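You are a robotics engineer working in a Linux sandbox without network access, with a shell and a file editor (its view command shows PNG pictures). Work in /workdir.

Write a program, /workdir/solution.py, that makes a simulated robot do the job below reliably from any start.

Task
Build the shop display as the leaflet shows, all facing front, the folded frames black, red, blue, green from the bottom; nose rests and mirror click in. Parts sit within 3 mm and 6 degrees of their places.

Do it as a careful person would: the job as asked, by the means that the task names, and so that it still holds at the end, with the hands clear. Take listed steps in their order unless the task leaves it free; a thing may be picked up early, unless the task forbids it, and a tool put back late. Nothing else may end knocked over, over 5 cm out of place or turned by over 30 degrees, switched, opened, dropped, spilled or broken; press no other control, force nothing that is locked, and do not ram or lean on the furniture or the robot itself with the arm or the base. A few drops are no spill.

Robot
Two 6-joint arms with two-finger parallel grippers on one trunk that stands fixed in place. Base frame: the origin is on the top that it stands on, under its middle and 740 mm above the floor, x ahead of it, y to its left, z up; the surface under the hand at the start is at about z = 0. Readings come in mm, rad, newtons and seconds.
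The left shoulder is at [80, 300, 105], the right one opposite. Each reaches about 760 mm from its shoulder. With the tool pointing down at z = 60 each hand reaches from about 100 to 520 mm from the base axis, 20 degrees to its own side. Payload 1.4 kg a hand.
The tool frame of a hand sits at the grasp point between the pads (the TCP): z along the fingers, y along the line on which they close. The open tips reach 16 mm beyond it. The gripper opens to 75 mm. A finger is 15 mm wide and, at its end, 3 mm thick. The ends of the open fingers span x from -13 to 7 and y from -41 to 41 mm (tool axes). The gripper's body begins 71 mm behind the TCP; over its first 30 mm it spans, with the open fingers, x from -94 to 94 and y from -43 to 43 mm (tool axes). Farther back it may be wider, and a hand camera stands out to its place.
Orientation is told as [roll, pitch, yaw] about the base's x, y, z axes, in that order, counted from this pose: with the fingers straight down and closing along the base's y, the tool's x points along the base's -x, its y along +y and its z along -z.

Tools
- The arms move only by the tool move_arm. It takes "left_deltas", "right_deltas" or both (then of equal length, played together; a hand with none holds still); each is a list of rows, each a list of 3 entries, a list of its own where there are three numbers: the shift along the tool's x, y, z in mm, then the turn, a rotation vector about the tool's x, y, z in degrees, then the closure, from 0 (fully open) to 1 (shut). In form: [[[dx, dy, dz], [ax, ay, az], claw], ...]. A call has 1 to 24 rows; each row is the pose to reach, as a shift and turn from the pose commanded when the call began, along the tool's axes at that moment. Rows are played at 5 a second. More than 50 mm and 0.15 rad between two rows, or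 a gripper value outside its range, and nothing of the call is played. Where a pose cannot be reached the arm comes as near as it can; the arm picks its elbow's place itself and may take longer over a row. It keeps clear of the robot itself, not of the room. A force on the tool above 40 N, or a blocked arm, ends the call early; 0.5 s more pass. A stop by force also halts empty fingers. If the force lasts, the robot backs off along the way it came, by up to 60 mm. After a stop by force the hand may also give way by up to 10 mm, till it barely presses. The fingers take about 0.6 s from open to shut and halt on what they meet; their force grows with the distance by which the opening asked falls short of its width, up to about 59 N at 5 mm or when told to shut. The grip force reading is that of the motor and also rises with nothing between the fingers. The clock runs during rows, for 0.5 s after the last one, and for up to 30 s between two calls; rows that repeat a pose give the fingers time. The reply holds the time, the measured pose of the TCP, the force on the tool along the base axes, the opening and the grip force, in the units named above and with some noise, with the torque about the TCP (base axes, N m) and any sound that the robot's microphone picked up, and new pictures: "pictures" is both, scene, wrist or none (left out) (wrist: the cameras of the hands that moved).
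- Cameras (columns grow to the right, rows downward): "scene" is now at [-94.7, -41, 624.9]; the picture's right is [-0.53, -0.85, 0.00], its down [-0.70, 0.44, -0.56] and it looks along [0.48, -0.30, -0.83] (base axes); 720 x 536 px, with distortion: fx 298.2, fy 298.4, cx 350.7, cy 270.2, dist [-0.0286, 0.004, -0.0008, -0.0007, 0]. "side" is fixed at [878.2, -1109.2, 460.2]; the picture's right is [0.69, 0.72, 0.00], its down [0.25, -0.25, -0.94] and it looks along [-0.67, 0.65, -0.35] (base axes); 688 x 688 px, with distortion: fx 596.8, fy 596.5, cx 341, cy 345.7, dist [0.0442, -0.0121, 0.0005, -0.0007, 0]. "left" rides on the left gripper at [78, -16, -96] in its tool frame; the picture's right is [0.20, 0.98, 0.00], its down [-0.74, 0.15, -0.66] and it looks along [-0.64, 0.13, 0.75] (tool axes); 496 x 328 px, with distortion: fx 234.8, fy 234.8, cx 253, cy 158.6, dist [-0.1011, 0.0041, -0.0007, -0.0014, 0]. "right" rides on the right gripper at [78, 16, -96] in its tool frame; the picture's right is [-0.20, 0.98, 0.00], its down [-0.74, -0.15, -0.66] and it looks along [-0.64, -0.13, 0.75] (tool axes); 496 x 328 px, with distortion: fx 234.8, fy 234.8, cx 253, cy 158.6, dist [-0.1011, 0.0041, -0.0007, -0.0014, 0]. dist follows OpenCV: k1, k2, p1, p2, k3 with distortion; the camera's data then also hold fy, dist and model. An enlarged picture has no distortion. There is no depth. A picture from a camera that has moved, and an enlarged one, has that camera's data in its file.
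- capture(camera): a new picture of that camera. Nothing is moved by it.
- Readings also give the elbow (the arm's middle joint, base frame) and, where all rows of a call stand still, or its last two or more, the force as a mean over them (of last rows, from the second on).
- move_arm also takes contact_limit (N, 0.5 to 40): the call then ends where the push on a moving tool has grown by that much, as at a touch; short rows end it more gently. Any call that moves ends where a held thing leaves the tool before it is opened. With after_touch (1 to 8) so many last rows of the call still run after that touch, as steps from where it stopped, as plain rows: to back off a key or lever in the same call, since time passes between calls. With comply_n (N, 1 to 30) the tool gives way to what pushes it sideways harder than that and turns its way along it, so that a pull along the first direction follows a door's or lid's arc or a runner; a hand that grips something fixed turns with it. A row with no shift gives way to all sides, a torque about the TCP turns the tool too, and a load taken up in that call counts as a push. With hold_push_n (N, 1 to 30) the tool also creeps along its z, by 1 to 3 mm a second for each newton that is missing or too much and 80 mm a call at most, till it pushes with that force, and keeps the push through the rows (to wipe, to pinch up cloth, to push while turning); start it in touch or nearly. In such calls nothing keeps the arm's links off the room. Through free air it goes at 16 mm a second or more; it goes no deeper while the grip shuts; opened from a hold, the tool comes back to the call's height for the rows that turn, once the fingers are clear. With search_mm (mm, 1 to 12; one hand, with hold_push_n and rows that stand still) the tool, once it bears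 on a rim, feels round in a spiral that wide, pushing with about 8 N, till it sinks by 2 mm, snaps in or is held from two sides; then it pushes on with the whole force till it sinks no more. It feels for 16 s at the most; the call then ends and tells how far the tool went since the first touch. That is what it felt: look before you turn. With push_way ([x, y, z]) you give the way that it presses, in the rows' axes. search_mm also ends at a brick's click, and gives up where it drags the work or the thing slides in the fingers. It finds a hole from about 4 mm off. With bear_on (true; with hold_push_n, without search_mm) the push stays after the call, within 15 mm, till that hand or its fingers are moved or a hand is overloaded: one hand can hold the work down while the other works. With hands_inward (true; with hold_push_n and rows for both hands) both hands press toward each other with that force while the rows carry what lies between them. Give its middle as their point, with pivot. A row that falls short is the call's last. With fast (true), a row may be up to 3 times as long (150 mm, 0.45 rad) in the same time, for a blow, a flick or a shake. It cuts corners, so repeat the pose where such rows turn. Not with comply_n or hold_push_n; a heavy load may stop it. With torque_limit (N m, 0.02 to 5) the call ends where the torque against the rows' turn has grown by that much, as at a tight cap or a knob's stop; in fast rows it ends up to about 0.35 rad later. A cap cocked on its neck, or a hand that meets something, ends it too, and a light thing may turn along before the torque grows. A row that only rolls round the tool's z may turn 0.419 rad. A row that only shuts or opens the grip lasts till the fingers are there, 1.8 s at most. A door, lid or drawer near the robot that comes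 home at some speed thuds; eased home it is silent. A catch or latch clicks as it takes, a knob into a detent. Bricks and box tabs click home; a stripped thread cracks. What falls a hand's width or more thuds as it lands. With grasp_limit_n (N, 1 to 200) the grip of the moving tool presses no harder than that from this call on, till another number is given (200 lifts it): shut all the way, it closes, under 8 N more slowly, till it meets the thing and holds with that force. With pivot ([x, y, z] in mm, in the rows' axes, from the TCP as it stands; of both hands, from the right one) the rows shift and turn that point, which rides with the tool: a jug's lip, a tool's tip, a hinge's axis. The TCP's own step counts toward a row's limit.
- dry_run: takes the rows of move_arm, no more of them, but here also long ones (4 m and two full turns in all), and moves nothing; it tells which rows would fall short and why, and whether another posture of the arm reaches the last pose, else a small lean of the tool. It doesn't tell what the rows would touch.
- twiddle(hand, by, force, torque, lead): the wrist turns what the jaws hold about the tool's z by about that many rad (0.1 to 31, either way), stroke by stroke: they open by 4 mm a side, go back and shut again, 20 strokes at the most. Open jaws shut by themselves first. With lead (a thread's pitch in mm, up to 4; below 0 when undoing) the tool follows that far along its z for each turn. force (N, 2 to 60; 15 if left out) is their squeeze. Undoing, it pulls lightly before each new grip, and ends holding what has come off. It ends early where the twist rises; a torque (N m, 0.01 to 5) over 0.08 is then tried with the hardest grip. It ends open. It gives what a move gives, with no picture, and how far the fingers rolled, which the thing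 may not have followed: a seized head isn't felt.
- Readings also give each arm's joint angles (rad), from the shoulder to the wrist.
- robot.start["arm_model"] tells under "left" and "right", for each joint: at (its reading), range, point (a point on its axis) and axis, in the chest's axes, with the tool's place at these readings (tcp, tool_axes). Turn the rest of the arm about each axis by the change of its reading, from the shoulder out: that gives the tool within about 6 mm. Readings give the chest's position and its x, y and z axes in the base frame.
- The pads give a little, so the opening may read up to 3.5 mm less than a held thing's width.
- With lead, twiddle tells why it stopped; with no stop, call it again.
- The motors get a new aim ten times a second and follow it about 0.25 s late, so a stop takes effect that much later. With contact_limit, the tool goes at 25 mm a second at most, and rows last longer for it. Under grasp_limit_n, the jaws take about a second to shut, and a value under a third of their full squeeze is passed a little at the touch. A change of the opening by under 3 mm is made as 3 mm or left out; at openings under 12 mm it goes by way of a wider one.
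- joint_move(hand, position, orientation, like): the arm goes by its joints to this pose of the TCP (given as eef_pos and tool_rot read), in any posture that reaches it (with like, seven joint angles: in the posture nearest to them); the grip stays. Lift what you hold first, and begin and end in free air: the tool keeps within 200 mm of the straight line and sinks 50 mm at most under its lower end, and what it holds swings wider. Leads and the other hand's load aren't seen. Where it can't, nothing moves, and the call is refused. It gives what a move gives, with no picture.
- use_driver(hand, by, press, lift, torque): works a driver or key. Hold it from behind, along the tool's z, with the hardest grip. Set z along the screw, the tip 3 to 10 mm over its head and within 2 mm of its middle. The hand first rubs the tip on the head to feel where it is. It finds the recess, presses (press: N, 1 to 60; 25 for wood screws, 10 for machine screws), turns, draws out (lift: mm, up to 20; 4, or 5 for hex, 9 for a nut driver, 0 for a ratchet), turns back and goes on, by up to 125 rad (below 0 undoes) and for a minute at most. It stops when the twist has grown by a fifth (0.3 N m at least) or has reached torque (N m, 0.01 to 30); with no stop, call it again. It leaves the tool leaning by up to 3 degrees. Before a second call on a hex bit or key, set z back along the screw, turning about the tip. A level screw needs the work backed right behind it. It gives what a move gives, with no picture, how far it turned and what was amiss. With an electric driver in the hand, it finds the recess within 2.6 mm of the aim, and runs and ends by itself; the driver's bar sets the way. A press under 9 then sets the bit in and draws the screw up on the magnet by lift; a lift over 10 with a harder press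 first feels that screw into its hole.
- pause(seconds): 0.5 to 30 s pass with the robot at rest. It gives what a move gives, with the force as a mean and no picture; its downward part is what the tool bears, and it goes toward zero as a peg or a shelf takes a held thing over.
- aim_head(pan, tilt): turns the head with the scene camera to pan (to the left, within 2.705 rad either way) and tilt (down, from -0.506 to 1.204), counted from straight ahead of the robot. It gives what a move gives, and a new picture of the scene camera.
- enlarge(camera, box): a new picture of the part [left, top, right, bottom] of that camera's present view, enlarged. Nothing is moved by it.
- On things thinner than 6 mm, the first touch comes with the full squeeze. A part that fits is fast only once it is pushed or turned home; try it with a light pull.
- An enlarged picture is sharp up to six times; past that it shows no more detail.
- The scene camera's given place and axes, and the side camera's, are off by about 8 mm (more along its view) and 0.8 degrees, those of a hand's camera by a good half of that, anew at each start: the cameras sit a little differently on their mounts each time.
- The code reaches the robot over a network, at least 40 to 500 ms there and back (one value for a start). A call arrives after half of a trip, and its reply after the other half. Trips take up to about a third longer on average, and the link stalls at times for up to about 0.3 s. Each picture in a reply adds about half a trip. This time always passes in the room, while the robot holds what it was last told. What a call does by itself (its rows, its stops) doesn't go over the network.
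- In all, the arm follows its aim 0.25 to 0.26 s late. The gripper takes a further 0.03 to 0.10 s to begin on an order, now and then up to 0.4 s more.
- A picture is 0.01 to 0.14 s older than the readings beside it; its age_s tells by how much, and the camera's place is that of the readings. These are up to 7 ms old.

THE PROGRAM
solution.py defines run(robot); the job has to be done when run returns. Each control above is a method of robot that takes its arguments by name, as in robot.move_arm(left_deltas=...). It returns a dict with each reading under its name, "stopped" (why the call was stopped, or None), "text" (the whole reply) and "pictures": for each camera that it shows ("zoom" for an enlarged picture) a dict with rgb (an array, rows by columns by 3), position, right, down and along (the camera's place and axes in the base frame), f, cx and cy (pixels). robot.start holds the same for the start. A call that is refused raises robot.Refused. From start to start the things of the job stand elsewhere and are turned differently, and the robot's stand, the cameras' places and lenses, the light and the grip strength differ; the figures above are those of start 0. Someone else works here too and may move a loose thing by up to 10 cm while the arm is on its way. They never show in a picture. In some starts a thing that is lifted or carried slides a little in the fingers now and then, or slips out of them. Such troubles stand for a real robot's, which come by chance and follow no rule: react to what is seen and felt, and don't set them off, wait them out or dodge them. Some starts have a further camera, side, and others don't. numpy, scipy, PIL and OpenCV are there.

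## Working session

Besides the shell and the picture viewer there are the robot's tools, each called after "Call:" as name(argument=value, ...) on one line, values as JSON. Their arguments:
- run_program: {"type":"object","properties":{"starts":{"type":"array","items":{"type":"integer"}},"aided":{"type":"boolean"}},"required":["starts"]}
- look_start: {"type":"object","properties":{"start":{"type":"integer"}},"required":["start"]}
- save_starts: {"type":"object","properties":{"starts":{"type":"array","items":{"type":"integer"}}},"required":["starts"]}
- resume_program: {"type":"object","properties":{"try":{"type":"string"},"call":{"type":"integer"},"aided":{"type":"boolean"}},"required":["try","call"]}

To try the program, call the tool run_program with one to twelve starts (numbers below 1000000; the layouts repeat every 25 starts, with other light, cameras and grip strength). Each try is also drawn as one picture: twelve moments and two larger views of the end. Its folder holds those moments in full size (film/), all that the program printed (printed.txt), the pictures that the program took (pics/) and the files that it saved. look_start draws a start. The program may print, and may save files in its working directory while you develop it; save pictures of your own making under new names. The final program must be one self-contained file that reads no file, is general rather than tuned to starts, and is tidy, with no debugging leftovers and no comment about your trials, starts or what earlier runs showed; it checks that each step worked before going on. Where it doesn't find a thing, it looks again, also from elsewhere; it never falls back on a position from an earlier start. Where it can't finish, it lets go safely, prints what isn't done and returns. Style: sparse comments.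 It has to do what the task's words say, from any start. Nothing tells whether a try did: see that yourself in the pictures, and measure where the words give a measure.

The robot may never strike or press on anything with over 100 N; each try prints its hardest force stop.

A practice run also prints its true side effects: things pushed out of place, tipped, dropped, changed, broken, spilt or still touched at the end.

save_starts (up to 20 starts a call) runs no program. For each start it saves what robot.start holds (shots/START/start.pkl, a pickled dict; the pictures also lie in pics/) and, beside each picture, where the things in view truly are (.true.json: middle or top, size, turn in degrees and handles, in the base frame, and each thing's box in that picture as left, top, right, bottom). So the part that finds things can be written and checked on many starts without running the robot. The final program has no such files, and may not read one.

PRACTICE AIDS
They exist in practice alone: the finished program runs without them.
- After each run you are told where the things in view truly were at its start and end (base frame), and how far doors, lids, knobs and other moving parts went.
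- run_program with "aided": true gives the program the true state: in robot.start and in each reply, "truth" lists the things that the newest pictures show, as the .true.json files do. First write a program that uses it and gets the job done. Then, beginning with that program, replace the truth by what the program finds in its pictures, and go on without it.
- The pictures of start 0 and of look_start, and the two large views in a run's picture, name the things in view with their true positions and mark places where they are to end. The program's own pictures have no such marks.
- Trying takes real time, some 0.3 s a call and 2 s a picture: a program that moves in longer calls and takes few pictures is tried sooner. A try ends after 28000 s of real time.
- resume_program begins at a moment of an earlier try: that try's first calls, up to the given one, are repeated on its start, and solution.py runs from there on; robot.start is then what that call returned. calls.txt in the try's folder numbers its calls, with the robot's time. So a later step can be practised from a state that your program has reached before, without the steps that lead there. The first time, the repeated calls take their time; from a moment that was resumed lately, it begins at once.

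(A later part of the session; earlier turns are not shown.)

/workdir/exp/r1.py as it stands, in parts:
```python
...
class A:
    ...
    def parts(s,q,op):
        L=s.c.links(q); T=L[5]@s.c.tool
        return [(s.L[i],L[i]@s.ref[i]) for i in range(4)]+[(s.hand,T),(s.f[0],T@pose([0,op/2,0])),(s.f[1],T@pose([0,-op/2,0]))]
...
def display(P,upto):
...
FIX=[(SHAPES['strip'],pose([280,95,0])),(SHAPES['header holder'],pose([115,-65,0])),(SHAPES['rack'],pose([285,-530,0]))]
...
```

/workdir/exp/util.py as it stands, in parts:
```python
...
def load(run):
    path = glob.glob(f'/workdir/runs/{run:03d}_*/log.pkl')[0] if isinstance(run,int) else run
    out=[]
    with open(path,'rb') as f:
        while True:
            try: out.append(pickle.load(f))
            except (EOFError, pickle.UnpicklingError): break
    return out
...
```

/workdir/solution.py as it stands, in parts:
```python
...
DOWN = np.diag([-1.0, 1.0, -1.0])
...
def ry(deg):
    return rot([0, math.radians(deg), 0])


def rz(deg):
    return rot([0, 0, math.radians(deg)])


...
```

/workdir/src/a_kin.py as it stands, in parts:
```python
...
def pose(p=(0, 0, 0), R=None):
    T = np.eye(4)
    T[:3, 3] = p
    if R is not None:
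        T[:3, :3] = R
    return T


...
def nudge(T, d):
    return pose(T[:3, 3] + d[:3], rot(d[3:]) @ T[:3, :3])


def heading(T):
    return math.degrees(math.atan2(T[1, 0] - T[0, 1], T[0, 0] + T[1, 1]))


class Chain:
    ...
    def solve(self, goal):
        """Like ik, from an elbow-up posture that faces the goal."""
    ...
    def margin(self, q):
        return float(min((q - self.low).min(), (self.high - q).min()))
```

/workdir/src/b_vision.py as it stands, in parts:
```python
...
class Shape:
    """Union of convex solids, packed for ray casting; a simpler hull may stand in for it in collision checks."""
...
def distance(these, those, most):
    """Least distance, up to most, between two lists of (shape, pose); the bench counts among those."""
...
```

View /workdir/tmp/m.png

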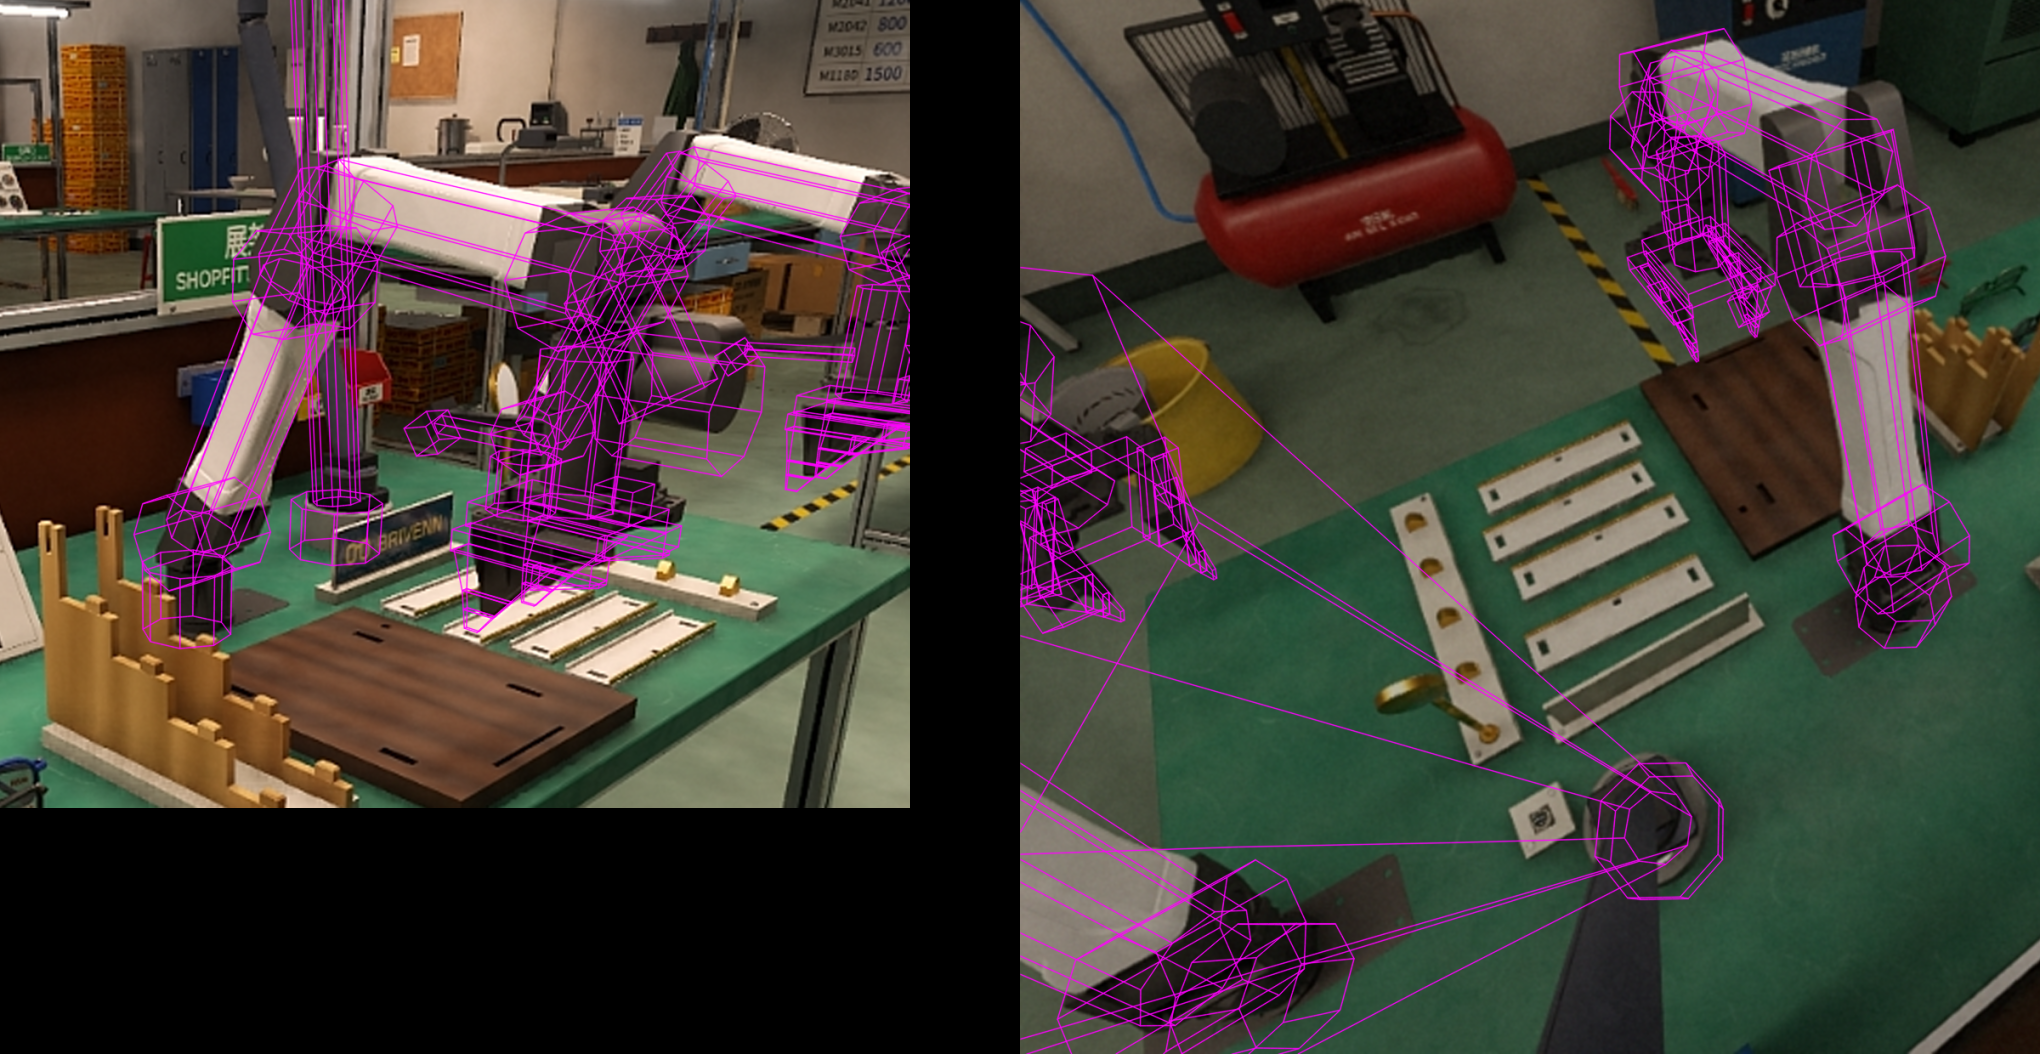

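```bash
cd /workdir/exp; cat > r2.py <<'E'
from r1 import *
import itertools
POLE=(Shape([rod([0,0,0],[0,0,60],48,UNKNOWN,8),rod([0,0,60],[-130,0,520],25,UNKNOWN,8)]),np.eye(4))
def grip(pad,yaw,tilt,base=np.eye(4)):
    return base@pose(pad,rz(yaw)@ry(tilt)@DOWN)@pose([0,0,-8])
def ev(a,T,obs,op,own=None):
    q,miss=a.c.solve(T)
    if miss>1: return -miss/100,-99,q
    P=a.parts(q,op)
    d=distance(P[1:],obs+[POLE],30)
    if own is not None: d=min(d,distance(P[1:5],own,30))
    return a.c.margin(q),d,q
def up(T,h): return nudge(T,np.array([0,0,h,0,0,0]))
PL=[pose([266,-345,20],rz(6)),pose([266,-313,20],rz(-6)),pose([290,-330,20]),pose([316,-324,20])]
if __name__=='__main__':
  for P in PL:
    print('plinth',P[:2,3])
    D=display(P,8); H=P@pose([-127.5,MIDDLE,139]); H0=pose([115,-65,3])
    for a,nm in ((R,'R'),(Lf,'L')):
        res=[]
        for s,z,yaw,tilt in itertools.product((-90,-65,-30,0,30,65,90),(20,40,60),(90,-90),range(-80,81,10)):
            G=grip([0,s,z],yaw,tilt)
            m1,d1,q=ev(a,up(H,30)@G,D,20,[(SHAPES['header'],up(H,30))])
            if m1<0.02 or d1<3: continue
            m2,d2,_=ev(a,H@G,D,20)
            if m2<0.02 or d2<3: continue
            m3,d3,q3=ev(a,H0@G,FIX+D+[(SHAPES['mirror'],pose([140,95,13.3]))],20)
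            res.append((s,z,yaw,tilt,round(min(m1,m2),2),round(min(d1,d2)),'pick',round(m3,2),round(d3),q))
        ok=[r for r in res if r[7]>0.02 and r[8]>3]
        print(nm,len(res),len(ok))
        for r in sorted(ok,key=lambda r:-min(r[4]*100,r[5],r[7]*100,r[8]))[:6]: print('  ',*r)
        if not ok:
            for r in sorted(res,key=lambda r:-min(r[4]*100,r[5]))[:6]: print('  x',*r)
E
time python3 r2.py
```

```text
plinth [ 266. -345.]
R 6 0
  x -90 60 -90 -40 0.16 8 pick -1.16 -99 [-0.8  -0.59  1.77  1.37  1.98  0.54]
  x -90 40 -90 -30 0.12 6 pick -0.97 -99 [-0.93 -0.5   1.76  1.42  1.83  0.48]
  x -65 60 -90 -40 0.06 8 pick -1.26 -99 [-0.65 -0.63  1.77  1.48  2.06  0.69]
  x -90 60 -90 -30 0.05 16 pick -0.97 -99 [-0.93 -0.46  1.65  1.49  1.83  0.48]
  x -65 40 -90 -30 0.05 9 pick -1.08 -99 [-0.82 -0.56  1.78  1.49  1.87  0.57]
  x -65 20 -90 -20 0.03 3 pick -0.91 -99 [-0.95 -0.46  1.79  1.51  1.74  0.49]
L 15 0
  x 65 60 -90 -80 1.31 30 pick -0.1 -99 [ 1.44  0.41  1.45 -0.11  1.55 -0.  ]
  x 65 60 -90 -70 1.13 30 pick 0.11 -13 [ 1.44  0.5   1.16  0.26  1.55 -0.01]
  x 90 60 -90 -80 1.27 30 pick -0.18 -99 [ 1.44  0.31  1.59 -0.15  1.55 -0.  ]
  x 65 60 -90 -60 0.64 29 pick 0.28 -6 [ 1.45  0.7   0.68  0.71  1.55 -0.01]
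  x 90 60 -90 -70 1.29 27 pick 0.06 -11 [ 1.44  0.38  1.33  0.21  1.55 -0.01]
  x 90 60 -90 -60 0.91 23 pick 0.23 -5 [ 1.44  0.54  0.95  0.61  1.55 -0.01]
plinth [ 266. -313.]
R 0 0
L 20 0
  x 65 60 -90 -80 1.18 30 pick -0.1 -99 [ 1.31  0.22  1.7  -0.16  1.22 -0.07]
  x 65 60 -90 -70 1.21 30 pick 0.11 -13 [ 1.33  0.28  1.46  0.2   1.24 -0.12]
  x 90 60 -90 -80 1.15 30 pick -0.18 -99 [ 1.29  0.13  1.8  -0.17  1.19 -0.07]
  x 65 60 -90 -60 0.96 29 pick 0.28 -6 [ 1.34  0.41  1.13  0.57  1.28 -0.17]
  x 65 60 -90 -50 0.5 28 pick 0.46 -26 [ 1.36  0.68  0.58  1.04  1.33 -0.21]
  x 90 60 -90 -70 1.19 27 pick 0.06 -11 [ 1.31  0.19  1.57  0.18  1.22 -0.13]
plinth [ 290. -330.]
R 0 0
L 17 0
  x 65 60 -90 -80 1.28 30 pick -0.1 -99 [ 1.33  0.32  1.56 -0.14  1.33 -0.04]
  x 65 60 -90 -70 1.26 30 pick 0.11 -13 [ 1.34  0.4   1.3   0.23  1.35 -0.08]
  x 90 60 -90 -80 1.26 30 pick -0.18 -99 [ 1.31  0.23  1.68 -0.16  1.32 -0.05]
  x 65 60 -90 -60 0.87 29 pick 0.28 -6 [ 1.35  0.56  0.91  0.63  1.38 -0.11]
  x 90 60 -90 -70 1.3 27 pick 0.06 -11 [ 1.32  0.3   1.44  0.19  1.34 -0.09]
  x 90 60 -90 -60 0.97 23 pick 0.23 -5 [ 1.33  0.44  1.1   0.57  1.37 -0.12]
plinth [ 316. -324.]
R 0 0
L 17 0
  x 65 60 -90 -80 1.24 30 pick -0.1 -99 [ 1.27  0.33  1.56 -0.13  1.27 -0.05]
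  x 65 60 -90 -70 1.25 30 pick 0.11 -13 [ 1.28  0.41  1.29  0.24  1.3  -0.1 ]
  x 90 60 -90 -80 1.22 30 pick -0.18 -99 [ 1.25  0.24  1.67 -0.16  1.25 -0.06]
  x 65 60 -90 -60 0.86 29 pick 0.28 -6 [ 1.29  0.57  0.9   0.64  1.33 -0.14]
  x 90 60 -90 -70 1.24 27 pick 0.06 -11 [ 1.26  0.31  1.43  0.2   1.28 -0.11]
  x 90 60 -90 -60 0.96 23 pick 0.23 -5 [ 1.27  0.44  1.09  0.58  1.31 -0.15]
real	0m56.577s
user	0m55.689s
sys	0m0.115s
```

```bash
cd /workdir/exp; cat > r3.py <<'E'
from r2 import *
def search(a,shape,src,dst,grips,obs_src,obs_dst,op,lift=20,n=5,label=''):
    res=[]
    for key,G in grips:
        m1,d1,q=ev(a,up(dst,lift)@G,obs_dst,op,[(shape,up(dst,lift))])
        if m1<0.02: continue
        m2,d2,_=ev(a,dst@G,obs_dst,op)
        if m2<0.02: continue
        m3,d3,q3=ev(a,src@G,obs_src,op) if src is not None else (1,30,q)
        res.append((key,round(min(m1,m2),2),round(min(d1,d2),1),'pick',round(m3,2),round(d3,1),q))
    sc=lambda r:min(r[1]*100,r[2],r[4]*100,r[5])
    print(label,len(res),sum(sc(r)>2 for r in res))
    for r in sorted(res,key=lambda r:-sc(r))[:n]: print('    ',*r)
    return res
if __name__=='__main__':
  for P in PL:
    print('plinth',P[:2,3])
    D=display(P,9); M=P@pose([-90,100,0]); M0=pose([140,95,13.3])
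    stem=[((h,yaw,t),grip([0,0,h],yaw,t)) for h in (30,60,90,115) for yaw in range(-180,180,30) for t in (-90,-75,-60,-45,-30,30,45,60,75,90)]
    disc=[(('d',y,z,yaw,t),grip([0,y,z],yaw,t,MIRROR_DISC)) for y,z in ((0,20),(0,0),(0,-20)) for yaw in (90,-90) for t in range(-90,91,15)]
    for a,nm in ((R,'R'),(Lf,'L')):
        search(a,SHAPES['mirror'],M0,M,stem,FIX+D,D,24,label=nm+' stem')
        search(a,SHAPES['mirror'],M0,M,disc,FIX+D,D,24,label=nm+' disc',n=3)
    D=display(P,10)
    for k in range(4):
        F=P@pose([105.6-58*k,MIDDLE,21.5+30*k])
        g=[((s,yaw,t),grip([-8,s,30],yaw,t)) for s in (-30,0,30) for yaw in (-90,) for t in range(-50,51,10)]
        search(R,SHAPES['black'],None,F,g,D,D,35,lift=25,label='frame%d'%k,n=2)
E
time python3 r3.py
```

```text
plinth [ 266. -345.]
R stem 84 0
     (115, 30, -30) 0.18 -8.3 pick 0.48 13.1 [ 0.24 -0.9   2.2   1.35  1.38 -0.34]
     (115, 0, -45) 0.08 -8.6 pick 0.1 24.1 [ 1.18 -1.03  2.27  1.46  2.24  0.92]
     (30, 0, -45) 0.26 -8.8 pick 0.42 16.1 [ 1.18 -1.21  2.64  1.27  2.24  0.92]
     (30, -30, 30) 0.14 -8.9 pick 0.48 8.5 [-0.03  0.02  2.22  1.39  1.38  0.34]
     (30, 60, -45) 0.08 -8.9 pick 0.85 -6.7 [-0.52 -0.78  2.57  1.45  0.79 -1.71]
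R disc 0 0
L stem 88 16
     (115, -90, -75) 1.1 9.9 pick 0.24 30 [ 1.35  0.32  1.87 -0.36  1.46 -0.03]
     (90, -90, -75) 1.01 9.3 pick 0.14 30 [ 1.35  0.36  1.93 -0.45  1.46 -0.03]
     (90, -90, -60) 1.39 9.1 pick 0.36 30 [ 1.36  0.41  1.61  0.07  1.48 -0.05]
     (115, -90, -60) 1.37 9.1 pick 0.46 30 [ 1.36  0.4   1.54  0.16  1.48 -0.05]
     (60, 30, 45) 0.18 6.2 pick 0.31 23.2 [1.11 1.13 0.5  1.35 0.8  1.8 ]
L disc 12 11
     ('d', 0, -20, -90, -75) 1.17 12.8 pick 0.24 30 [ 1.41  0.28  1.83 -0.29  1.58 -0.25]
     ('d', 0, -20, -90, -60) 1.32 11.5 pick 0.46 30 [ 1.44  0.38  1.48  0.22  1.67 -0.23]
     ('d', 0, 0, -90, -75) 1.22 9.4 pick 0.26 30 [ 1.42  0.26  1.77 -0.21  1.59 -0.25]
frame0 27 0
     (-30, -90, -30) 0.42 1.0 pick 1 30 [-0.1   0.09  1.82  1.11  2.08  1.33]
     (0, -90, -30) 0.36 0.5 pick 1 30 [-0.    0.09  1.82  1.17  2.09  1.45]
frame1 25 22
     (-30, -90, -30) 0.33 8.9 pick 1 30 [-0.15 -0.13  1.92  1.21  2.08  1.28]
     (-30, -90, -20) 0.29 8.6 pick 1 30 [-0.27 -0.09  1.86  1.24  1.9   1.18]
frame2 14 14
     (-30, -90, -10) 0.12 10.0 pick 1 30 [-0.5  -0.21  1.84  1.42  1.71  0.96]
     (-30, -90, -30) 0.2 9.0 pick 1 30 [-0.23 -0.34  1.96  1.34  2.06  1.19]
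frame3 3 3
     (-30, -90, -30) 0.06 6.0 pick 1 30 [-0.36 -0.53  1.94  1.48  2.03  1.04]
     (-30, -90, -40) 0.04 6.0 pick 1 30 [-0.16 -0.57  2.    1.5   2.24  1.24]
plinth [ 266. -313.]
R stem 129 0
     (60, -180, 45) 0.19 -3.6 pick 0.34 3.5 [ 1.8  -0.48  2.6   1.34  2.3  -1.11]
     (90, -180, 45) 0.05 -7.5 pick 0.24 8.9 [ 1.8  -0.52  2.49  1.48  2.3  -1.11]
     (90, 90, -45) 0.17 -7.5 pick 1.0 30 [ 0.04 -0.66  2.29  1.37  0.8  -1.37]
     (115, 90, -45) 0.08 -7.5 pick 1.08 30 [ 0.04 -0.63  2.18  1.45  0.8  -1.37]
     (115, 90, -30) 0.15 -7.6 pick 0.71 30 [ 0.37 -0.6   2.1   1.38  1.11 -1.04]
R disc 9 0
     ('d', 0, 20, 90, -30) 0.11 -4.1 pick 0.52 30 [ 0.68 -0.73  1.91  1.43  1.36 -0.8 ]
     ('d', 0, 0, 90, -15) 0.07 -5.9 pick 0.19 30 [ 0.93 -0.58  1.91  1.47  1.64 -0.58]
     ('d', 0, -20, 90, -15) 0.14 -6.4 pick 0.29 30 [ 0.89 -0.61  2.    1.39  1.63 -0.61]
L stem 99 14
     (115, -90, -75) 1.0 9.9 pick 0.24 30 [ 1.18  0.2   2.01 -0.35  1.09 -0.14]
     (90, -90, -75) 0.95 9.3 pick 0.14 30 [ 1.18  0.25  2.07 -0.45  1.09 -0.14]
     (90, -90, -60) 1.14 9.1 pick 0.36 30 [ 1.21  0.29  1.78  0.08  1.17 -0.24]
     (115, -90, -60) 1.14 9.1 pick 0.46 30 [ 1.21  0.27  1.7   0.18  1.17 -0.24]
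     (115, -120, -75) 0.45 4.2 pick 0.08 30 [ 1.04  0.43  1.63  0.1   0.49 -0.53]
L disc 14 11
     ('d', 0, -20, -90, -75) 0.99 12.8 pick 0.24 30 [ 1.24  0.13  2.01 -0.3   1.21 -0.35]
     ('d', 0, -20, -90, -60) 1.27 11.5 pick 0.46 30 [ 1.29  0.2   1.72  0.18  1.36 -0.4 ]
     ('d', 0, 0, -90, -75) 1.04 9.4 pick 0.26 30 [ 1.25  0.1   1.96 -0.22  1.23 -0.35]
frame0 31 9
     (-30, -90, -20) 0.3 5.2 pick 1 30 [-0.16  0.12  1.76  1.24  1.92  1.51]
     (-30, -90, -10) 0.3 4.7 pick 1 30 [-0.27  0.13  1.75  1.23  1.74  1.41]
frame1 25 21
     (-30, -90, 10) 0.15 11.7 pick 1 30 [-0.53  0.01  1.82  1.38  1.41  1.14]
     (-30, -90, 0) 0.18 11.5 pick 1 30 [-0.42 -0.05  1.84  1.36  1.57  1.25]
frame2 4 3
     (-30, -90, -10) 0.04 10.2 pick 1 30 [-0.36 -0.29  1.9   1.49  1.74  1.31]
     (-30, -90, -20) 0.03 10.3 pick 1 30 [-0.2  -0.31  1.91  1.51  1.92  1.47]
frame3 0 0
plinth [ 290. -330.]
R stem 122 0
     (60, -180, 45) 0.12 -3.6 pick 0.34 3.5 [ 1.77 -0.77  2.7   1.41  2.34 -1.29]
     (30, -30, 45) 0.05 -7.0 pick 0.59 1.8 [-0.03  0.35  2.03  1.48  1.23  0.37]
     (115, 90, -30) 0.03 -7.6 pick 0.71 30 [ 0.15 -0.51  2.05  1.51  1.05 -1.4 ]
     (30, -150, 45) 0.04 -7.8 pick 0.0 -6.3 [-0.85 -1.41  2.87  1.5   0.8   1.84]
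     (60, -180, 30) 0.19 -8.1 pick 0.36 12.8 [ 1.36 -0.9   2.58  1.35  2.08 -1.81]
R disc 5 0
     ('d', 0, 0, 90, -15) 0.04 -5.9 pick 0.19 30 [ 0.66 -0.63  1.92  1.49  1.51 -0.93]
     ('d', 0, -20, 90, -15) 0.11 -6.4 pick 0.29 30 [ 0.63 -0.65  2.01  1.42  1.5  -0.96]
     ('d', 0, -20, 90, -30) 0.09 -9.5 pick 0.69 30 [ 0.22 -0.72  2.06  1.44  1.11 -1.33]
L stem 72 14
     (115, -90, -75) 1.09 9.9 pick 0.24 30 [ 1.21  0.28  1.92 -0.35  1.22 -0.1 ]
     (90, -90, -75) 1.02 9.3 pick 0.14 30 [ 1.21  0.32  1.97 -0.44  1.22 -0.1 ]
     (90, -90, -60) 1.25 9.1 pick 0.36 30 [ 1.23  0.37  1.67  0.08  1.28 -0.17]
     (115, -90, -60) 1.25 9.1 pick 0.46 30 [ 1.23  0.35  1.59  0.17  1.28 -0.17]
     (115, -120, -75) 0.56 4.2 pick 0.08 30 [ 1.06  0.47  1.59 -0.01  0.6  -0.41]
L disc 12 11
     ('d', 0, -20, -90, -75) 1.1 12.8 pick 0.24 30 [ 1.27  0.23  1.9  -0.3   1.35 -0.31]
     ('d', 0, -20, -90, -60) 1.34 11.5 pick 0.46 30 [ 1.31  0.3   1.59  0.19  1.47 -0.34]
     ('d', 0, 0, -90, -75) 1.14 9.4 pick 0.26 30 [ 1.29  0.2   1.85 -0.22  1.36 -0.31]
frame0 30 19
     (30, -90, -20) 0.26 12.0 pick 1 30 [0.01 0.21 1.65 1.28 1.92 1.58]
     (30, -90, 0) 0.27 11.5 pick 1 30 [-0.18  0.23  1.64  1.26  1.57  1.39]
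frame1 26 24
     (30, -90, -20) 0.16 12.0 pick 1 30 [ 0.01 -0.01  1.78  1.38  1.92  1.58]
     (-30, -90, 10) 0.13 11.7 pick 1 30 [-0.5   0.16  1.66  1.41  1.42  1.06]
frame2 12 12
     (-30, -90, -30) 0.11 10.7 pick 1 30 [-0.12 -0.23  1.88  1.43  2.09  1.43]
     (-30, -90, -20) 0.12 10.3 pick 1 30 [-0.26 -0.21  1.84  1.42  1.91  1.29]
frame3 0 0
plinth [ 316. -324.]
R stem 151 0
     (60, -180, 45) 0.25 -3.6 pick 0.34 3.5 [ 1.42 -0.9   2.73  1.16  2.34 -1.78]
     (90, 60, -60) 0.39 -5.3 pick 0.73 9.7 [-0.34 -0.78  2.46  1.15  0.55 -1.21]
     (115, -180, 60) 0.12 -3.0 pick 0.08 -6.8 [ 1.66 -0.77  2.65  1.42  2.61 -1.39]
     (115, -180, 45) 0.17 -7.2 pick 0.15 12.1 [ 1.42 -0.87  2.5   1.36  2.34 -1.78]
     (90, -180, 45) 0.26 -7.5 pick 0.24 8.9 [ 1.42 -0.89  2.6   1.28  2.34 -1.78]
R disc 9 0
     ('d', 0, 20, 90, -30) 0.02 -4.1 pick 0.52 30 [ 0.24 -0.6   1.86  1.52  1.12 -1.31]
     ('d', 0, 0, 90, -15) 0.09 -5.9 pick 0.19 30 [ 0.58 -0.54  1.89  1.45  1.48 -1.01]
     ('d', 0, -20, 90, -15) 0.16 -6.4 pick 0.29 30 [ 0.56 -0.56  1.98  1.37  1.47 -1.03]
L stem 74 14
     (115, -90, -75) 1.12 9.9 pick 0.24 30 [ 1.15  0.3   1.89 -0.34  1.16 -0.12]
     (90, -90, -75) 1.03 9.3 pick 0.14 30 [ 1.15  0.34  1.95 -0.43  1.16 -0.12]
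     (90, -90, -60) 1.19 9.1 pick 0.36 30 [ 1.17  0.39  1.64  0.1   1.23 -0.21]
     (115, -90, -60) 1.19 9.1 pick 0.46 30 [ 1.17  0.37  1.57  0.19  1.23 -0.21]
     (115, -120, -75) 0.51 4.2 pick 0.08 30 [ 1.01  0.51  1.53  0.06  0.55 -0.46]
L disc 12 11
     ('d', 0, -20, -90, -75) 1.12 12.8 pick 0.24 30 [ 1.21  0.24  1.89 -0.29  1.28 -0.33]
     ('d', 0, -20, -90, -60) 1.34 11.5 pick 0.46 30 [ 1.25  0.31  1.58  0.2   1.41 -0.37]
     ('d', 0, 0, -90, -75) 1.16 9.4 pick 0.26 30 [ 1.22  0.21  1.84 -0.21  1.29 -0.33]
frame0 27 23
     (30, -90, -20) 0.22 12.0 pick 1 30 [0.03 0.32 1.52 1.31 1.92 1.6 ]
     (-30, -90, 0) 0.22 11.5 pick 1 30 [-0.31  0.38  1.45  1.31  1.57  1.26]
frame1 26 24
     (30, -90, -20) 0.15 12.0 pick 1 30 [0.03 0.09 1.67 1.39 1.92 1.6 ]
     (-30, -90, 10) 0.12 11.7 pick 1 30 [-0.45  0.24  1.56  1.42  1.41  1.12]
frame2 14 13
     (-30, -90, -30) 0.11 10.7 pick 1 30 [-0.08 -0.13  1.8   1.43  2.09  1.47]
     (-30, -90, -20) 0.11 10.3 pick 1 30 [-0.21 -0.12  1.76  1.42  1.91  1.35]
frame3 0 0
real	0m27.620s
user	0m27.592s
sys	0m0.070s
```

```bash
cd /workdir/exp; cat > r4.py <<'E'
from r2 import *
def grip(pad,yaw,tilt,pitch=0):
    return pose(pad,ry(-pitch)@rz(yaw)@ry(tilt)@DOWN)@pose([0,0,-8])
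def search(a,shape,src,dst,grips,obs_src,obs_dst,op,lift=20,n=5,label='',cost=lambda k:0):
    res=[]
    for key,G in grips:
        m1,d1,q=ev(a,up(dst,lift)@G,obs_dst,op,[(shape,up(dst,lift))])
        if m1<0.02: continue
        m2,d2,_=ev(a,dst@G,obs_dst,op)
        if m2<0.02: continue
        m3,d3,q3=ev(a,src@G,obs_src,op) if src is not None else (1,30,q)
        res.append((key,round(min(m1,m2),2),round(min(d1,d2),1),'pick',round(m3,2),round(d3,1),q))
    sc=lambda r:min(r[1]*100,r[2],r[4]*100,r[5])
    print(label,len(res),sum(sc(r)>2 for r in res))
    for r in sorted(res,key=lambda r:-min(sc(r),6)+cost(r[0]))[:n]: print('    ',*r)
    return res
if __name__=='__main__':
  for P in PL:
    print('plinth',P[:2,3])
    D=display(P,10); k=3
    F=P@pose([105.6-58*k,MIDDLE,21.5+30*k])
    g=[((s,yaw,t,p),grip([-8,s,33],yaw,t,p)) for s in (-40,-20,0,20,40) for yaw in (-90,90) for t in range(-45,46,15) for p in (0,5,10,15)]
    search(R,SHAPES['black'],None,F,g,D,D,30,lift=12,label='frame%d'%k,n=5,cost=lambda k:k[3]*.1+abs(k[2])*.02)
E
time python3 r4.py
```

```text
plinth [ 266. -345.]
frame3 44 5
     (-40, -90, -15, 0) 0.06 6.0 pick 1 30 [-0.66 -0.39  1.88  1.47  1.76  0.79]
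     (-40, -90, -30, 0) 0.13 6.0 pick 1 30 [-0.42 -0.53  1.99  1.4   2.02  0.98]
     (-20, -90, -30, 0) 0.06 6.0 pick 1 30 [-0.29 -0.55  1.99  1.48  2.05  1.12]
     (-40, -90, -45, 0) 0.11 6.0 pick 1 30 [-0.13 -0.6   2.09  1.43  2.33  1.25]
     (-20, -90, -15, 0) 0.03 6.0 pick 1 30 [-0.57 -0.44  1.9   1.51  1.77  0.88]
plinth [ 266. -313.]
frame3 4 0
     (-40, -90, -15, 10) 0.02 -3.4 pick 1 30 [-0.52 -0.65  2.01  1.51  1.74  1.15]
     (-20, -90, -15, 15) 0.03 -6.6 pick 1 30 [-0.38 -0.74  2.05  1.51  1.75  1.3 ]
     (-40, -90, -15, 15) 0.07 -7.2 pick 1 30 [-0.59 -0.72  2.05  1.46  1.68  1.1 ]
     (40, 90, -15, 15) 0.05 -7.2 pick 1 30 [ 0.25 -0.74  2.05  1.49  1.41 -1.22]
plinth [ 290. -330.]
frame3 38 0
     (-40, -90, -15, 5) 0.07 0.3 pick 1 30 [-0.54 -0.44  1.91  1.46  1.75  1.02]
     (-20, -90, -15, 5) 0.04 0.3 pick 1 30 [-0.42 -0.47  1.92  1.5   1.77  1.14]
     (-40, -90, -30, 5) 0.08 0.3 pick 1 30 [-0.25 -0.52  1.98  1.45  2.05  1.28]
     (-40, -90, 0, 10) 0.05 -0.8 pick 1 30 [-0.81 -0.36  1.89  1.49  1.44  0.77]
     (-20, -90, 0, 10) 0.04 -0.8 pick 1 30 [-0.72 -0.41  1.92  1.5   1.46  0.85]
plinth [ 316. -324.]
frame3 70 0
     (-40, -90, -15, 0) 0.02 6.0 pick 1 30 [-0.4  -0.29  1.81  1.51  1.81  1.16]
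     (-40, -90, 0, 5) 0.02 3.2 pick 1 30 [-0.64 -0.25  1.8   1.51  1.52  0.93]
     (-40, -90, -30, 0) 0.02 6.0 pick 1 30 [-0.17 -0.34  1.87  1.51  2.09  1.38]
     (-40, -90, -15, 5) 0.09 0.3 pick 1 30 [-0.44 -0.36  1.87  1.45  1.77  1.13]
     (-40, 90, 15, 5) 0.04 0.3 pick 1 30 [ 0.05 -0.41  1.98  1.49  1.84 -1.52]
real	0m3.763s
user	0m3.845s
sys	0m0.044s
```

```bash
cd /workdir/exp; cat > lay.py <<'E'
import json,glob
def layout(k):
    out={}
    for f in sorted(glob.glob(f'/workdir/shots/{k}/pics/*.true.json')):
        tr=json.load(open(f)); tr=tr['things'] if isinstance(tr,dict) else tr
        for t in tr: out[(t['name'],tuple(t.get('centre',t.get('top'))))]=t
    return list(out.values())
if __name__=='__main__':
    for k in range(12):
        L=layout(k)
        print(k,[(t['centre'][:2],t['yaw']-90) for t in L if 'plinth' in t['name']],[(t['name'][4:6],int(t['centre'][0]),int(t['centre'][1]),int(t['yaw']-90)) for t in L if 'frame' in t['name']])
E
python3 lay.py; cat > r5.py <<'E'
from r4 import *
from lay import layout
PLS=[[pose(t['centre'][:2]+[20],rz(t['yaw']-90)) for t in layout(k) if 'plinth' in t['name']][0] for k in range(12)]
if __name__=='__main__':
  for P in PLS+PL[1:2]:
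    print('plinth',P[:2,3],round(heading(P)))
    D=display(P,10); k=3
    F=P@pose([105.6-58*k,MIDDLE,21.5+30*k])
    g=[((s,yaw,t,p),grip([-6,s,35],yaw,t,p)) for s in (-48,-60) for yaw in (-90,) for t in range(-35,11,10) for p in (0,4,8,12)]
    search(R,SHAPES['black'],None,F,g,D,D,19,lift=12,label='frame%d'%k,n=3,cost=lambda k:k[3]*.1+abs(k[2])*.02)
E
time python3 r5.py
```

```text
0 [([316.0, -324.0], 0.0)] [('sq', 275, -717, 5), ('ov', 434, -629, 2), ('ro', 227, -694, -11), ('sq', 362, -717, 4)]
1 [([313.0, -344.0], 0.0)] [('sq', 236, -670, -1), ('ov', 430, -654, 0), ('ro', 193, -688, 1), ('sq', 331, -733, -31)]
2 [([272.0, -322.0], -4.0)] [('sq', 235, -694, 4), ('ov', 386, -671, -10), ('ro', 165, -667, -10), ('sq', 309, -719, 11)]
3 [([308.0, -345.0], -3.0)] [('sq', 183, -691, -15), ('ov', 421, -715, 23), ('ro', 237, -717, 1), ('sq', 330, -725, 16)]
4 [([302.0, -313.0], -3.0)] [('sq', 289, -734, -18), ('ov', 425, -647, -8), ('ro', 200, -668, -23), ('sq', 363, -723, -17)]
5 [([294.0, -319.0], -5.0)] [('sq', 273, -665, -3), ('ov', 424, -660, -1), ('ro', 205, -673, -16), ('sq', 377, -720, 8)]
6 [([305.0, -325.0], 2.0)] [('sq', 269, -733, 13), ('ov', 402, -738, 6), ('ro', 188, -692, 12), ('sq', 363, -665, 0)]
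7 [([285.0, -322.0], 6.0)] [('sq', 299, -712, -6), ('ov', 442, -681, -4), ('ro', 203, -671, -24), ('sq', 375, -728, -9)]
8 [([298.0, -322.0], -2.0)] [('sq', 277, -664, 11), ('ov', 444, -627, -4), ('ro', 219, -663, 12), ('sq', 354, -701, 10)]
9 [([266.0, -331.0], -1.0)] [('sq', 261, -698, -19), ('ov', 420, -723, -5), ('ro', 185, -686, 4), ('sq', 362, -673, -13)]
10 [([276.0, -339.0], 4.0)] [('sq', 267, -687, -17), ('ov', 439, -638, 1), ('ro', 205, -679, 8), ('sq', 358, -699, 20)]
11 [([285.0, -345.0], -1.0)] [('sq', 308, -711, 3), ('ov', 416, -703, 28), ('ro', 203, -668, -7), ('sq', 271, -738, 3)]
plinth [ 316. -324.] 0
frame3 32 14
     (-60, -90, -25, 0) 0.07 8.0 pick 1 30 [-0.34 -0.31  1.83  1.46  1.98  1.19]
     (-60, -90, -35, 0) 0.07 8.0 pick 1 30 [-0.19 -0.34  1.89  1.46  2.17  1.34]
     (-60, -90, -5, 4) 0.05 4.7 pick 1 30 [-0.65 -0.23  1.77  1.49  1.6   0.93]
plinth [ 313. -344.] 0
frame3 32 14
     (-48, -90, -15, 0) 0.06 8.0 pick 1 30 [-0.53 -0.25  1.78  1.48  1.8   1.03]
     (-60, -90, -15, 0) 0.07 8.0 pick 1 30 [-0.58 -0.23  1.76  1.46  1.79  0.98]
     (-48, -90, -25, 0) 0.09 8.0 pick 1 30 [-0.39 -0.31  1.84  1.44  1.97  1.15]
plinth [ 272. -322.] -4
frame3 16 2
     (-60, -90, -15, 4) 0.04 3.4 pick 1 30 [-0.63 -0.48  1.92  1.5   1.75  1.  ]
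     (-60, -90, -25, 4) 0.05 3.4 pick 1 30 [-0.44 -0.54  1.96  1.49  1.95  1.18]
     (-60, -90, -5, 8) 0.03 1.6 pick 1 30 [-0.84 -0.43  1.91  1.5   1.54  0.81]
plinth [ 308. -345.] -3
frame3 32 14
     (-48, -90, -25, 0) 0.06 8.0 pick 1 30 [-0.39 -0.33  1.85  1.48  1.98  1.2 ]
     (-60, -90, -25, 0) 0.09 8.0 pick 1 30 [-0.45 -0.33  1.84  1.45  1.97  1.14]
     (-60, -90, -35, 0) 0.1 8.0 pick 1 30 [-0.29 -0.37  1.9   1.44  2.16  1.28]
plinth [ 302. -313.] -3
frame3 21 3
     (-60, -90, -15, 4) 0.05 3.4 pick 1 30 [-0.49 -0.39  1.87  1.48  1.78  1.12]
     (-60, -90, -25, 4) 0.06 3.4 pick 1 30 [-0.31 -0.43  1.91  1.48  1.97  1.29]
     (-48, -90, -15, 4) 0.03 3.4 pick 1 30 [-0.42 -0.4   1.88  1.5   1.79  1.19]
plinth [ 294. -319.] -5
frame3 20 2
     (-60, -90, -15, 4) 0.04 3.4 pick 1 30 [-0.53 -0.42  1.89  1.49  1.78  1.11]
     (-60, -90, -25, 4) 0.04 3.4 pick 1 30 [-0.35 -0.46  1.92  1.49  1.97  1.29]
     (-48, -90, -15, 4) 0.02 3.4 pick 1 30 [-0.47 -0.43  1.89  1.52  1.79  1.18]
plinth [ 305. -325.] 2
frame3 32 14
     (-48, -90, -25, 0) 0.06 8.0 pick 1 30 [-0.32 -0.35  1.86  1.47  1.98  1.18]
     (-60, -90, -25, 0) 0.09 8.0 pick 1 30 [-0.38 -0.35  1.86  1.44  1.97  1.12]
     (-60, -90, -35, 0) 0.1 8.0 pick 1 30 [-0.22 -0.39  1.92  1.44  2.16  1.26]
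plinth [ 285. -322.] 6
frame3 30 14
     (-60, -90, -15, 0) 0.06 8.0 pick 1 30 [-0.57 -0.32  1.83  1.47  1.77  0.88]
     (-48, -90, -25, 0) 0.08 8.0 pick 1 30 [-0.36 -0.43  1.9   1.45  1.96  1.06]
     (-60, -90, -25, 0) 0.11 8.0 pick 1 30 [-0.43 -0.41  1.9   1.42  1.94  0.99]
plinth [ 298. -322.] -2
frame3 27 6
     (-60, -90, -25, 0) 0.04 8.0 pick 1 30 [-0.36 -0.38  1.87  1.5   1.98  1.22]
     (-48, -90, -15, 4) 0.05 3.4 pick 1 30 [-0.49 -0.4   1.88  1.49  1.78  1.11]
     (-60, -90, -15, 4) 0.07 3.4 pick 1 30 [-0.55 -0.38  1.87  1.47  1.76  1.05]
plinth [ 266. -331.] -1
frame3 26 9
     (-60, -90, -25, 0) 0.06 8.0 pick 1 30 [-0.5  -0.48  1.93  1.48  1.96  1.05]
     (-60, -90, -35, 0) 0.05 8.0 pick 1 30 [-0.3  -0.53  1.99  1.49  2.15  1.23]
     (-48, -90, -15, 4) 0.05 3.4 pick 1 30 [-0.65 -0.48  1.92  1.49  1.74  0.93]
plinth [ 276. -339.] 4
frame3 30 14
     (-48, -90, -15, 0) 0.06 8.0 pick 1 30 [-0.62 -0.36  1.85  1.48  1.77  0.86]
     (-60, -90, -15, 0) 0.08 8.0 pick 1 30 [-0.67 -0.33  1.83  1.46  1.76  0.81]
     (-48, -90, -25, 0) 0.1 8.0 pick 1 30 [-0.47 -0.45  1.92  1.43  1.94  0.98]
plinth [ 285. -345.] -1
frame3 32 14
     (-60, -90, -15, 0) 0.06 8.0 pick 1 30 [-0.66 -0.32  1.83  1.48  1.78  0.91]
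     (-48, -90, -25, 0) 0.07 8.0 pick 1 30 [-0.45 -0.41  1.9   1.46  1.96  1.1 ]
     (-60, -90, -25, 0) 0.1 8.0 pick 1 30 [-0.52 -0.4   1.89  1.43  1.95  1.03]
plinth [ 266. -313.] -6
frame3 8 0
     (-60, -90, -15, 8) 0.04 -1.0 pick 1 30 [-0.64 -0.58  1.97  1.49  1.72  1.03]
     (-60, -90, -25, 8) 0.03 -1.1 pick 1 30 [-0.4  -0.63  2.01  1.5   1.95  1.26]
     (-48, -90, -5, 12) 0.03 -1.4 pick 1 30 [-0.82 -0.57  1.99  1.51  1.5   0.87]
real	0m2.521s
user	0m2.566s
sys	0m0.072s
```

```bash
cd /workdir/exp; ls; cat e3.py; cat k3.py; cat > s1.py <<'E'
from util import *
for run in (3,5):
    L=load(run); import collections
    print(run,collections.Counter((e['tag'],e['name']) for e in L))
E
python3 s1.py
```

```text
F.json
G.json
ba.py
common.py
e1.py
e2.py
e3.py
e4.py
f1.py
f2.py
fr.py
g1.py
g2.py
g3.py
g4.py
g5.py
g6.pkl
g6.py
g7.pkl
g7.py
h1.py
k1.pkl
k1.py
k2.py
k3.py
lay.py
q1.py
q2.py
r1.py
r2.py
r3.py
r4.py
r5.py
s1.py
side6.pkl
t1.py
t2.py
util.py
v6.py
vis.py
def run(robot):
    robot = Logged(robot)
    R = Simple(robot, 'right')
    R.sync(pose([320, -320, 110], DOWN))
    R.line(R.cmd)
    c = R.chain
    rng = np.random.default_rng(1)
    band = np.array([8, 20, 17, 14, 11, 11]) * 1e-3
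    q0 = R.q.copy()
    def play(qs, kind, **info):
        before = R.joints()
        R.rows([c.fk(q) for q in qs])
        robot.note('trial', kind=kind, before=before, after=R.joints(), qs=np.array(qs), **info)
    sg = np.array([1, 1, -1, 1, 1, 1])
    for amp, n, per in ((2.5, 10, 1), (2.0, 6, 1), (3.0, 14, 1), (2.0, 6, 2)):
        for k in range(12):
            goal = q0 + rng.uniform(-1, 1, 6) * 0.015
            A = np.linspace(amp, 0.9, n)
            qs = [goal + sg * band * a * (-1) ** i for i, a in enumerate(A) for _ in range(per)] + [goal]
            try:
                play(qs, 'dither', goal=goal, amp=amp, n=n, per=per)
            except robot.Refused as e:
                print(e)
    for n in (1, 2, 4):
        for k in range(30):
            q = R.joints()
            s = np.where(rng.random(6) < 0.5 + (q0 - q) / 0.06, 1, -1) * band * rng.uniform(0.8, 2.0 if n > 1 else 2.6, 6)
            try:
                play([q + s] * n + [q], 'pulse', s=s, n=n)
            except robot.Refused as e:
                print(e)
from ba import *
from scipy.optimize import least_squares
L=load(4); st=L[0]['r']; ch=Chain(st['arm_model']['right'],np.array(st['chest position']))
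D=pickle.load(open('k1.pkl','rb'))
P=[p for p in pics(L) if p['kind']=='right' and 0<p['n']<45]
X=np.mean([d[2] for d in D],0); X[:3,:3]=ortho(X[:3,:3])
def grav(q):
    T,p,a=ch.frames(q)
    ms=[(1.2,(p[1]+p[2])/2,1),(1.0,(p[2]+p[3])/2,2),(0.4,p[4],3),(0.4,p[5],4),(0.7,apply(T,[-44,0,-90]),5)]
    return np.array([sum(np.cross(c-p[j],[0,0,-9.81*m])@a[j] for m,c,k in ms if k>=j) for j in range(6)])/1000
Qs={'joints':[d[0] for d in D],'cam':[ch.ik(camera_pose(p)@inv(X),d[0],False)[0] for p,d in zip(P,D)],'eef':[ch.ik(camera_pose(p)@inv(d[2]),d[0],False)[0] for p,d in zip(P,D)]}
print('cam-joints',np.std(np.array(Qs['cam'])-Qs['joints'],0)*1e3,'eef-joints',np.std(np.array(Qs['eef'])-Qs['joints'],0)*1e3)
print(np.array([step_of(ch.fk(d[0])@X,camera_pose(p))*[1,1,1,1e3,1e3,1e3] for p,d in zip(P,D)])[::3])
for name,Q in Qs.items():
  GG=[grav(q) for q in Q]
  def res(x,mode):
    R=[]
    for q,g,(_,T,_,cov) in zip(Q,GG,D):
        dq=x[:6]+(x[18:24]*g if mode>0 else 0)
        b=ch.point[0]
        R.append(step_of(T,moved(pose(b)@moved(np.eye(4),x[12:18])@pose(-b)@ch.fk(q+dq)@X,x[6:12])))
    return np.array(R)
  for mode in (0,1):
    s=least_squares(lambda x:np.r_[(res(x,mode)*[1,1,1,300,300,300]).ravel(),x[:6]/0.05*.3,x[6:9]/4*.3,x[9:12]/.01*.3,x[12:15]/5*.3,x[15:18]/.02*.3,x[18:]/0.02*.3],np.zeros(24))
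    R=res(s.x,mode)*[1,1,1,57,57,57]
    print(name,mode,s.x[:6]*1e3,s.x[6:12]*[1,1,1,57,57,57],s.x[12:18]*[1,1,1,57,57,57],s.x[18:]*1e3,'\n     rms',R.std(0))Traceback (most recent call last):
  File "/workdir/exp/s1.py", line 4, in <module>
    print(run,collections.Counter((e['tag'],e['name']) for e in L))
              ~~~~~~~~~~~~~~~~~~~^^^^^^^^^^^^^^^^^^^^^^^^^^^^^^^^^
    self.update(iterable, **kwds)
    ~~~~~~~~~~~^^^^^^^^^^^^^^^^^^
    _count_elements(self, iterable)
    ~~~~~~~~~~~~~~~^^^^^^^^^^^^^^^^
  File "/workdir/exp/s1.py", line 4, in <genexpr>
    print(run,collections.Counter((e['tag'],e['name']) for e in L))
                                   ~^^^^^^^
TypeError: list indices must be integers or slices, not str
```

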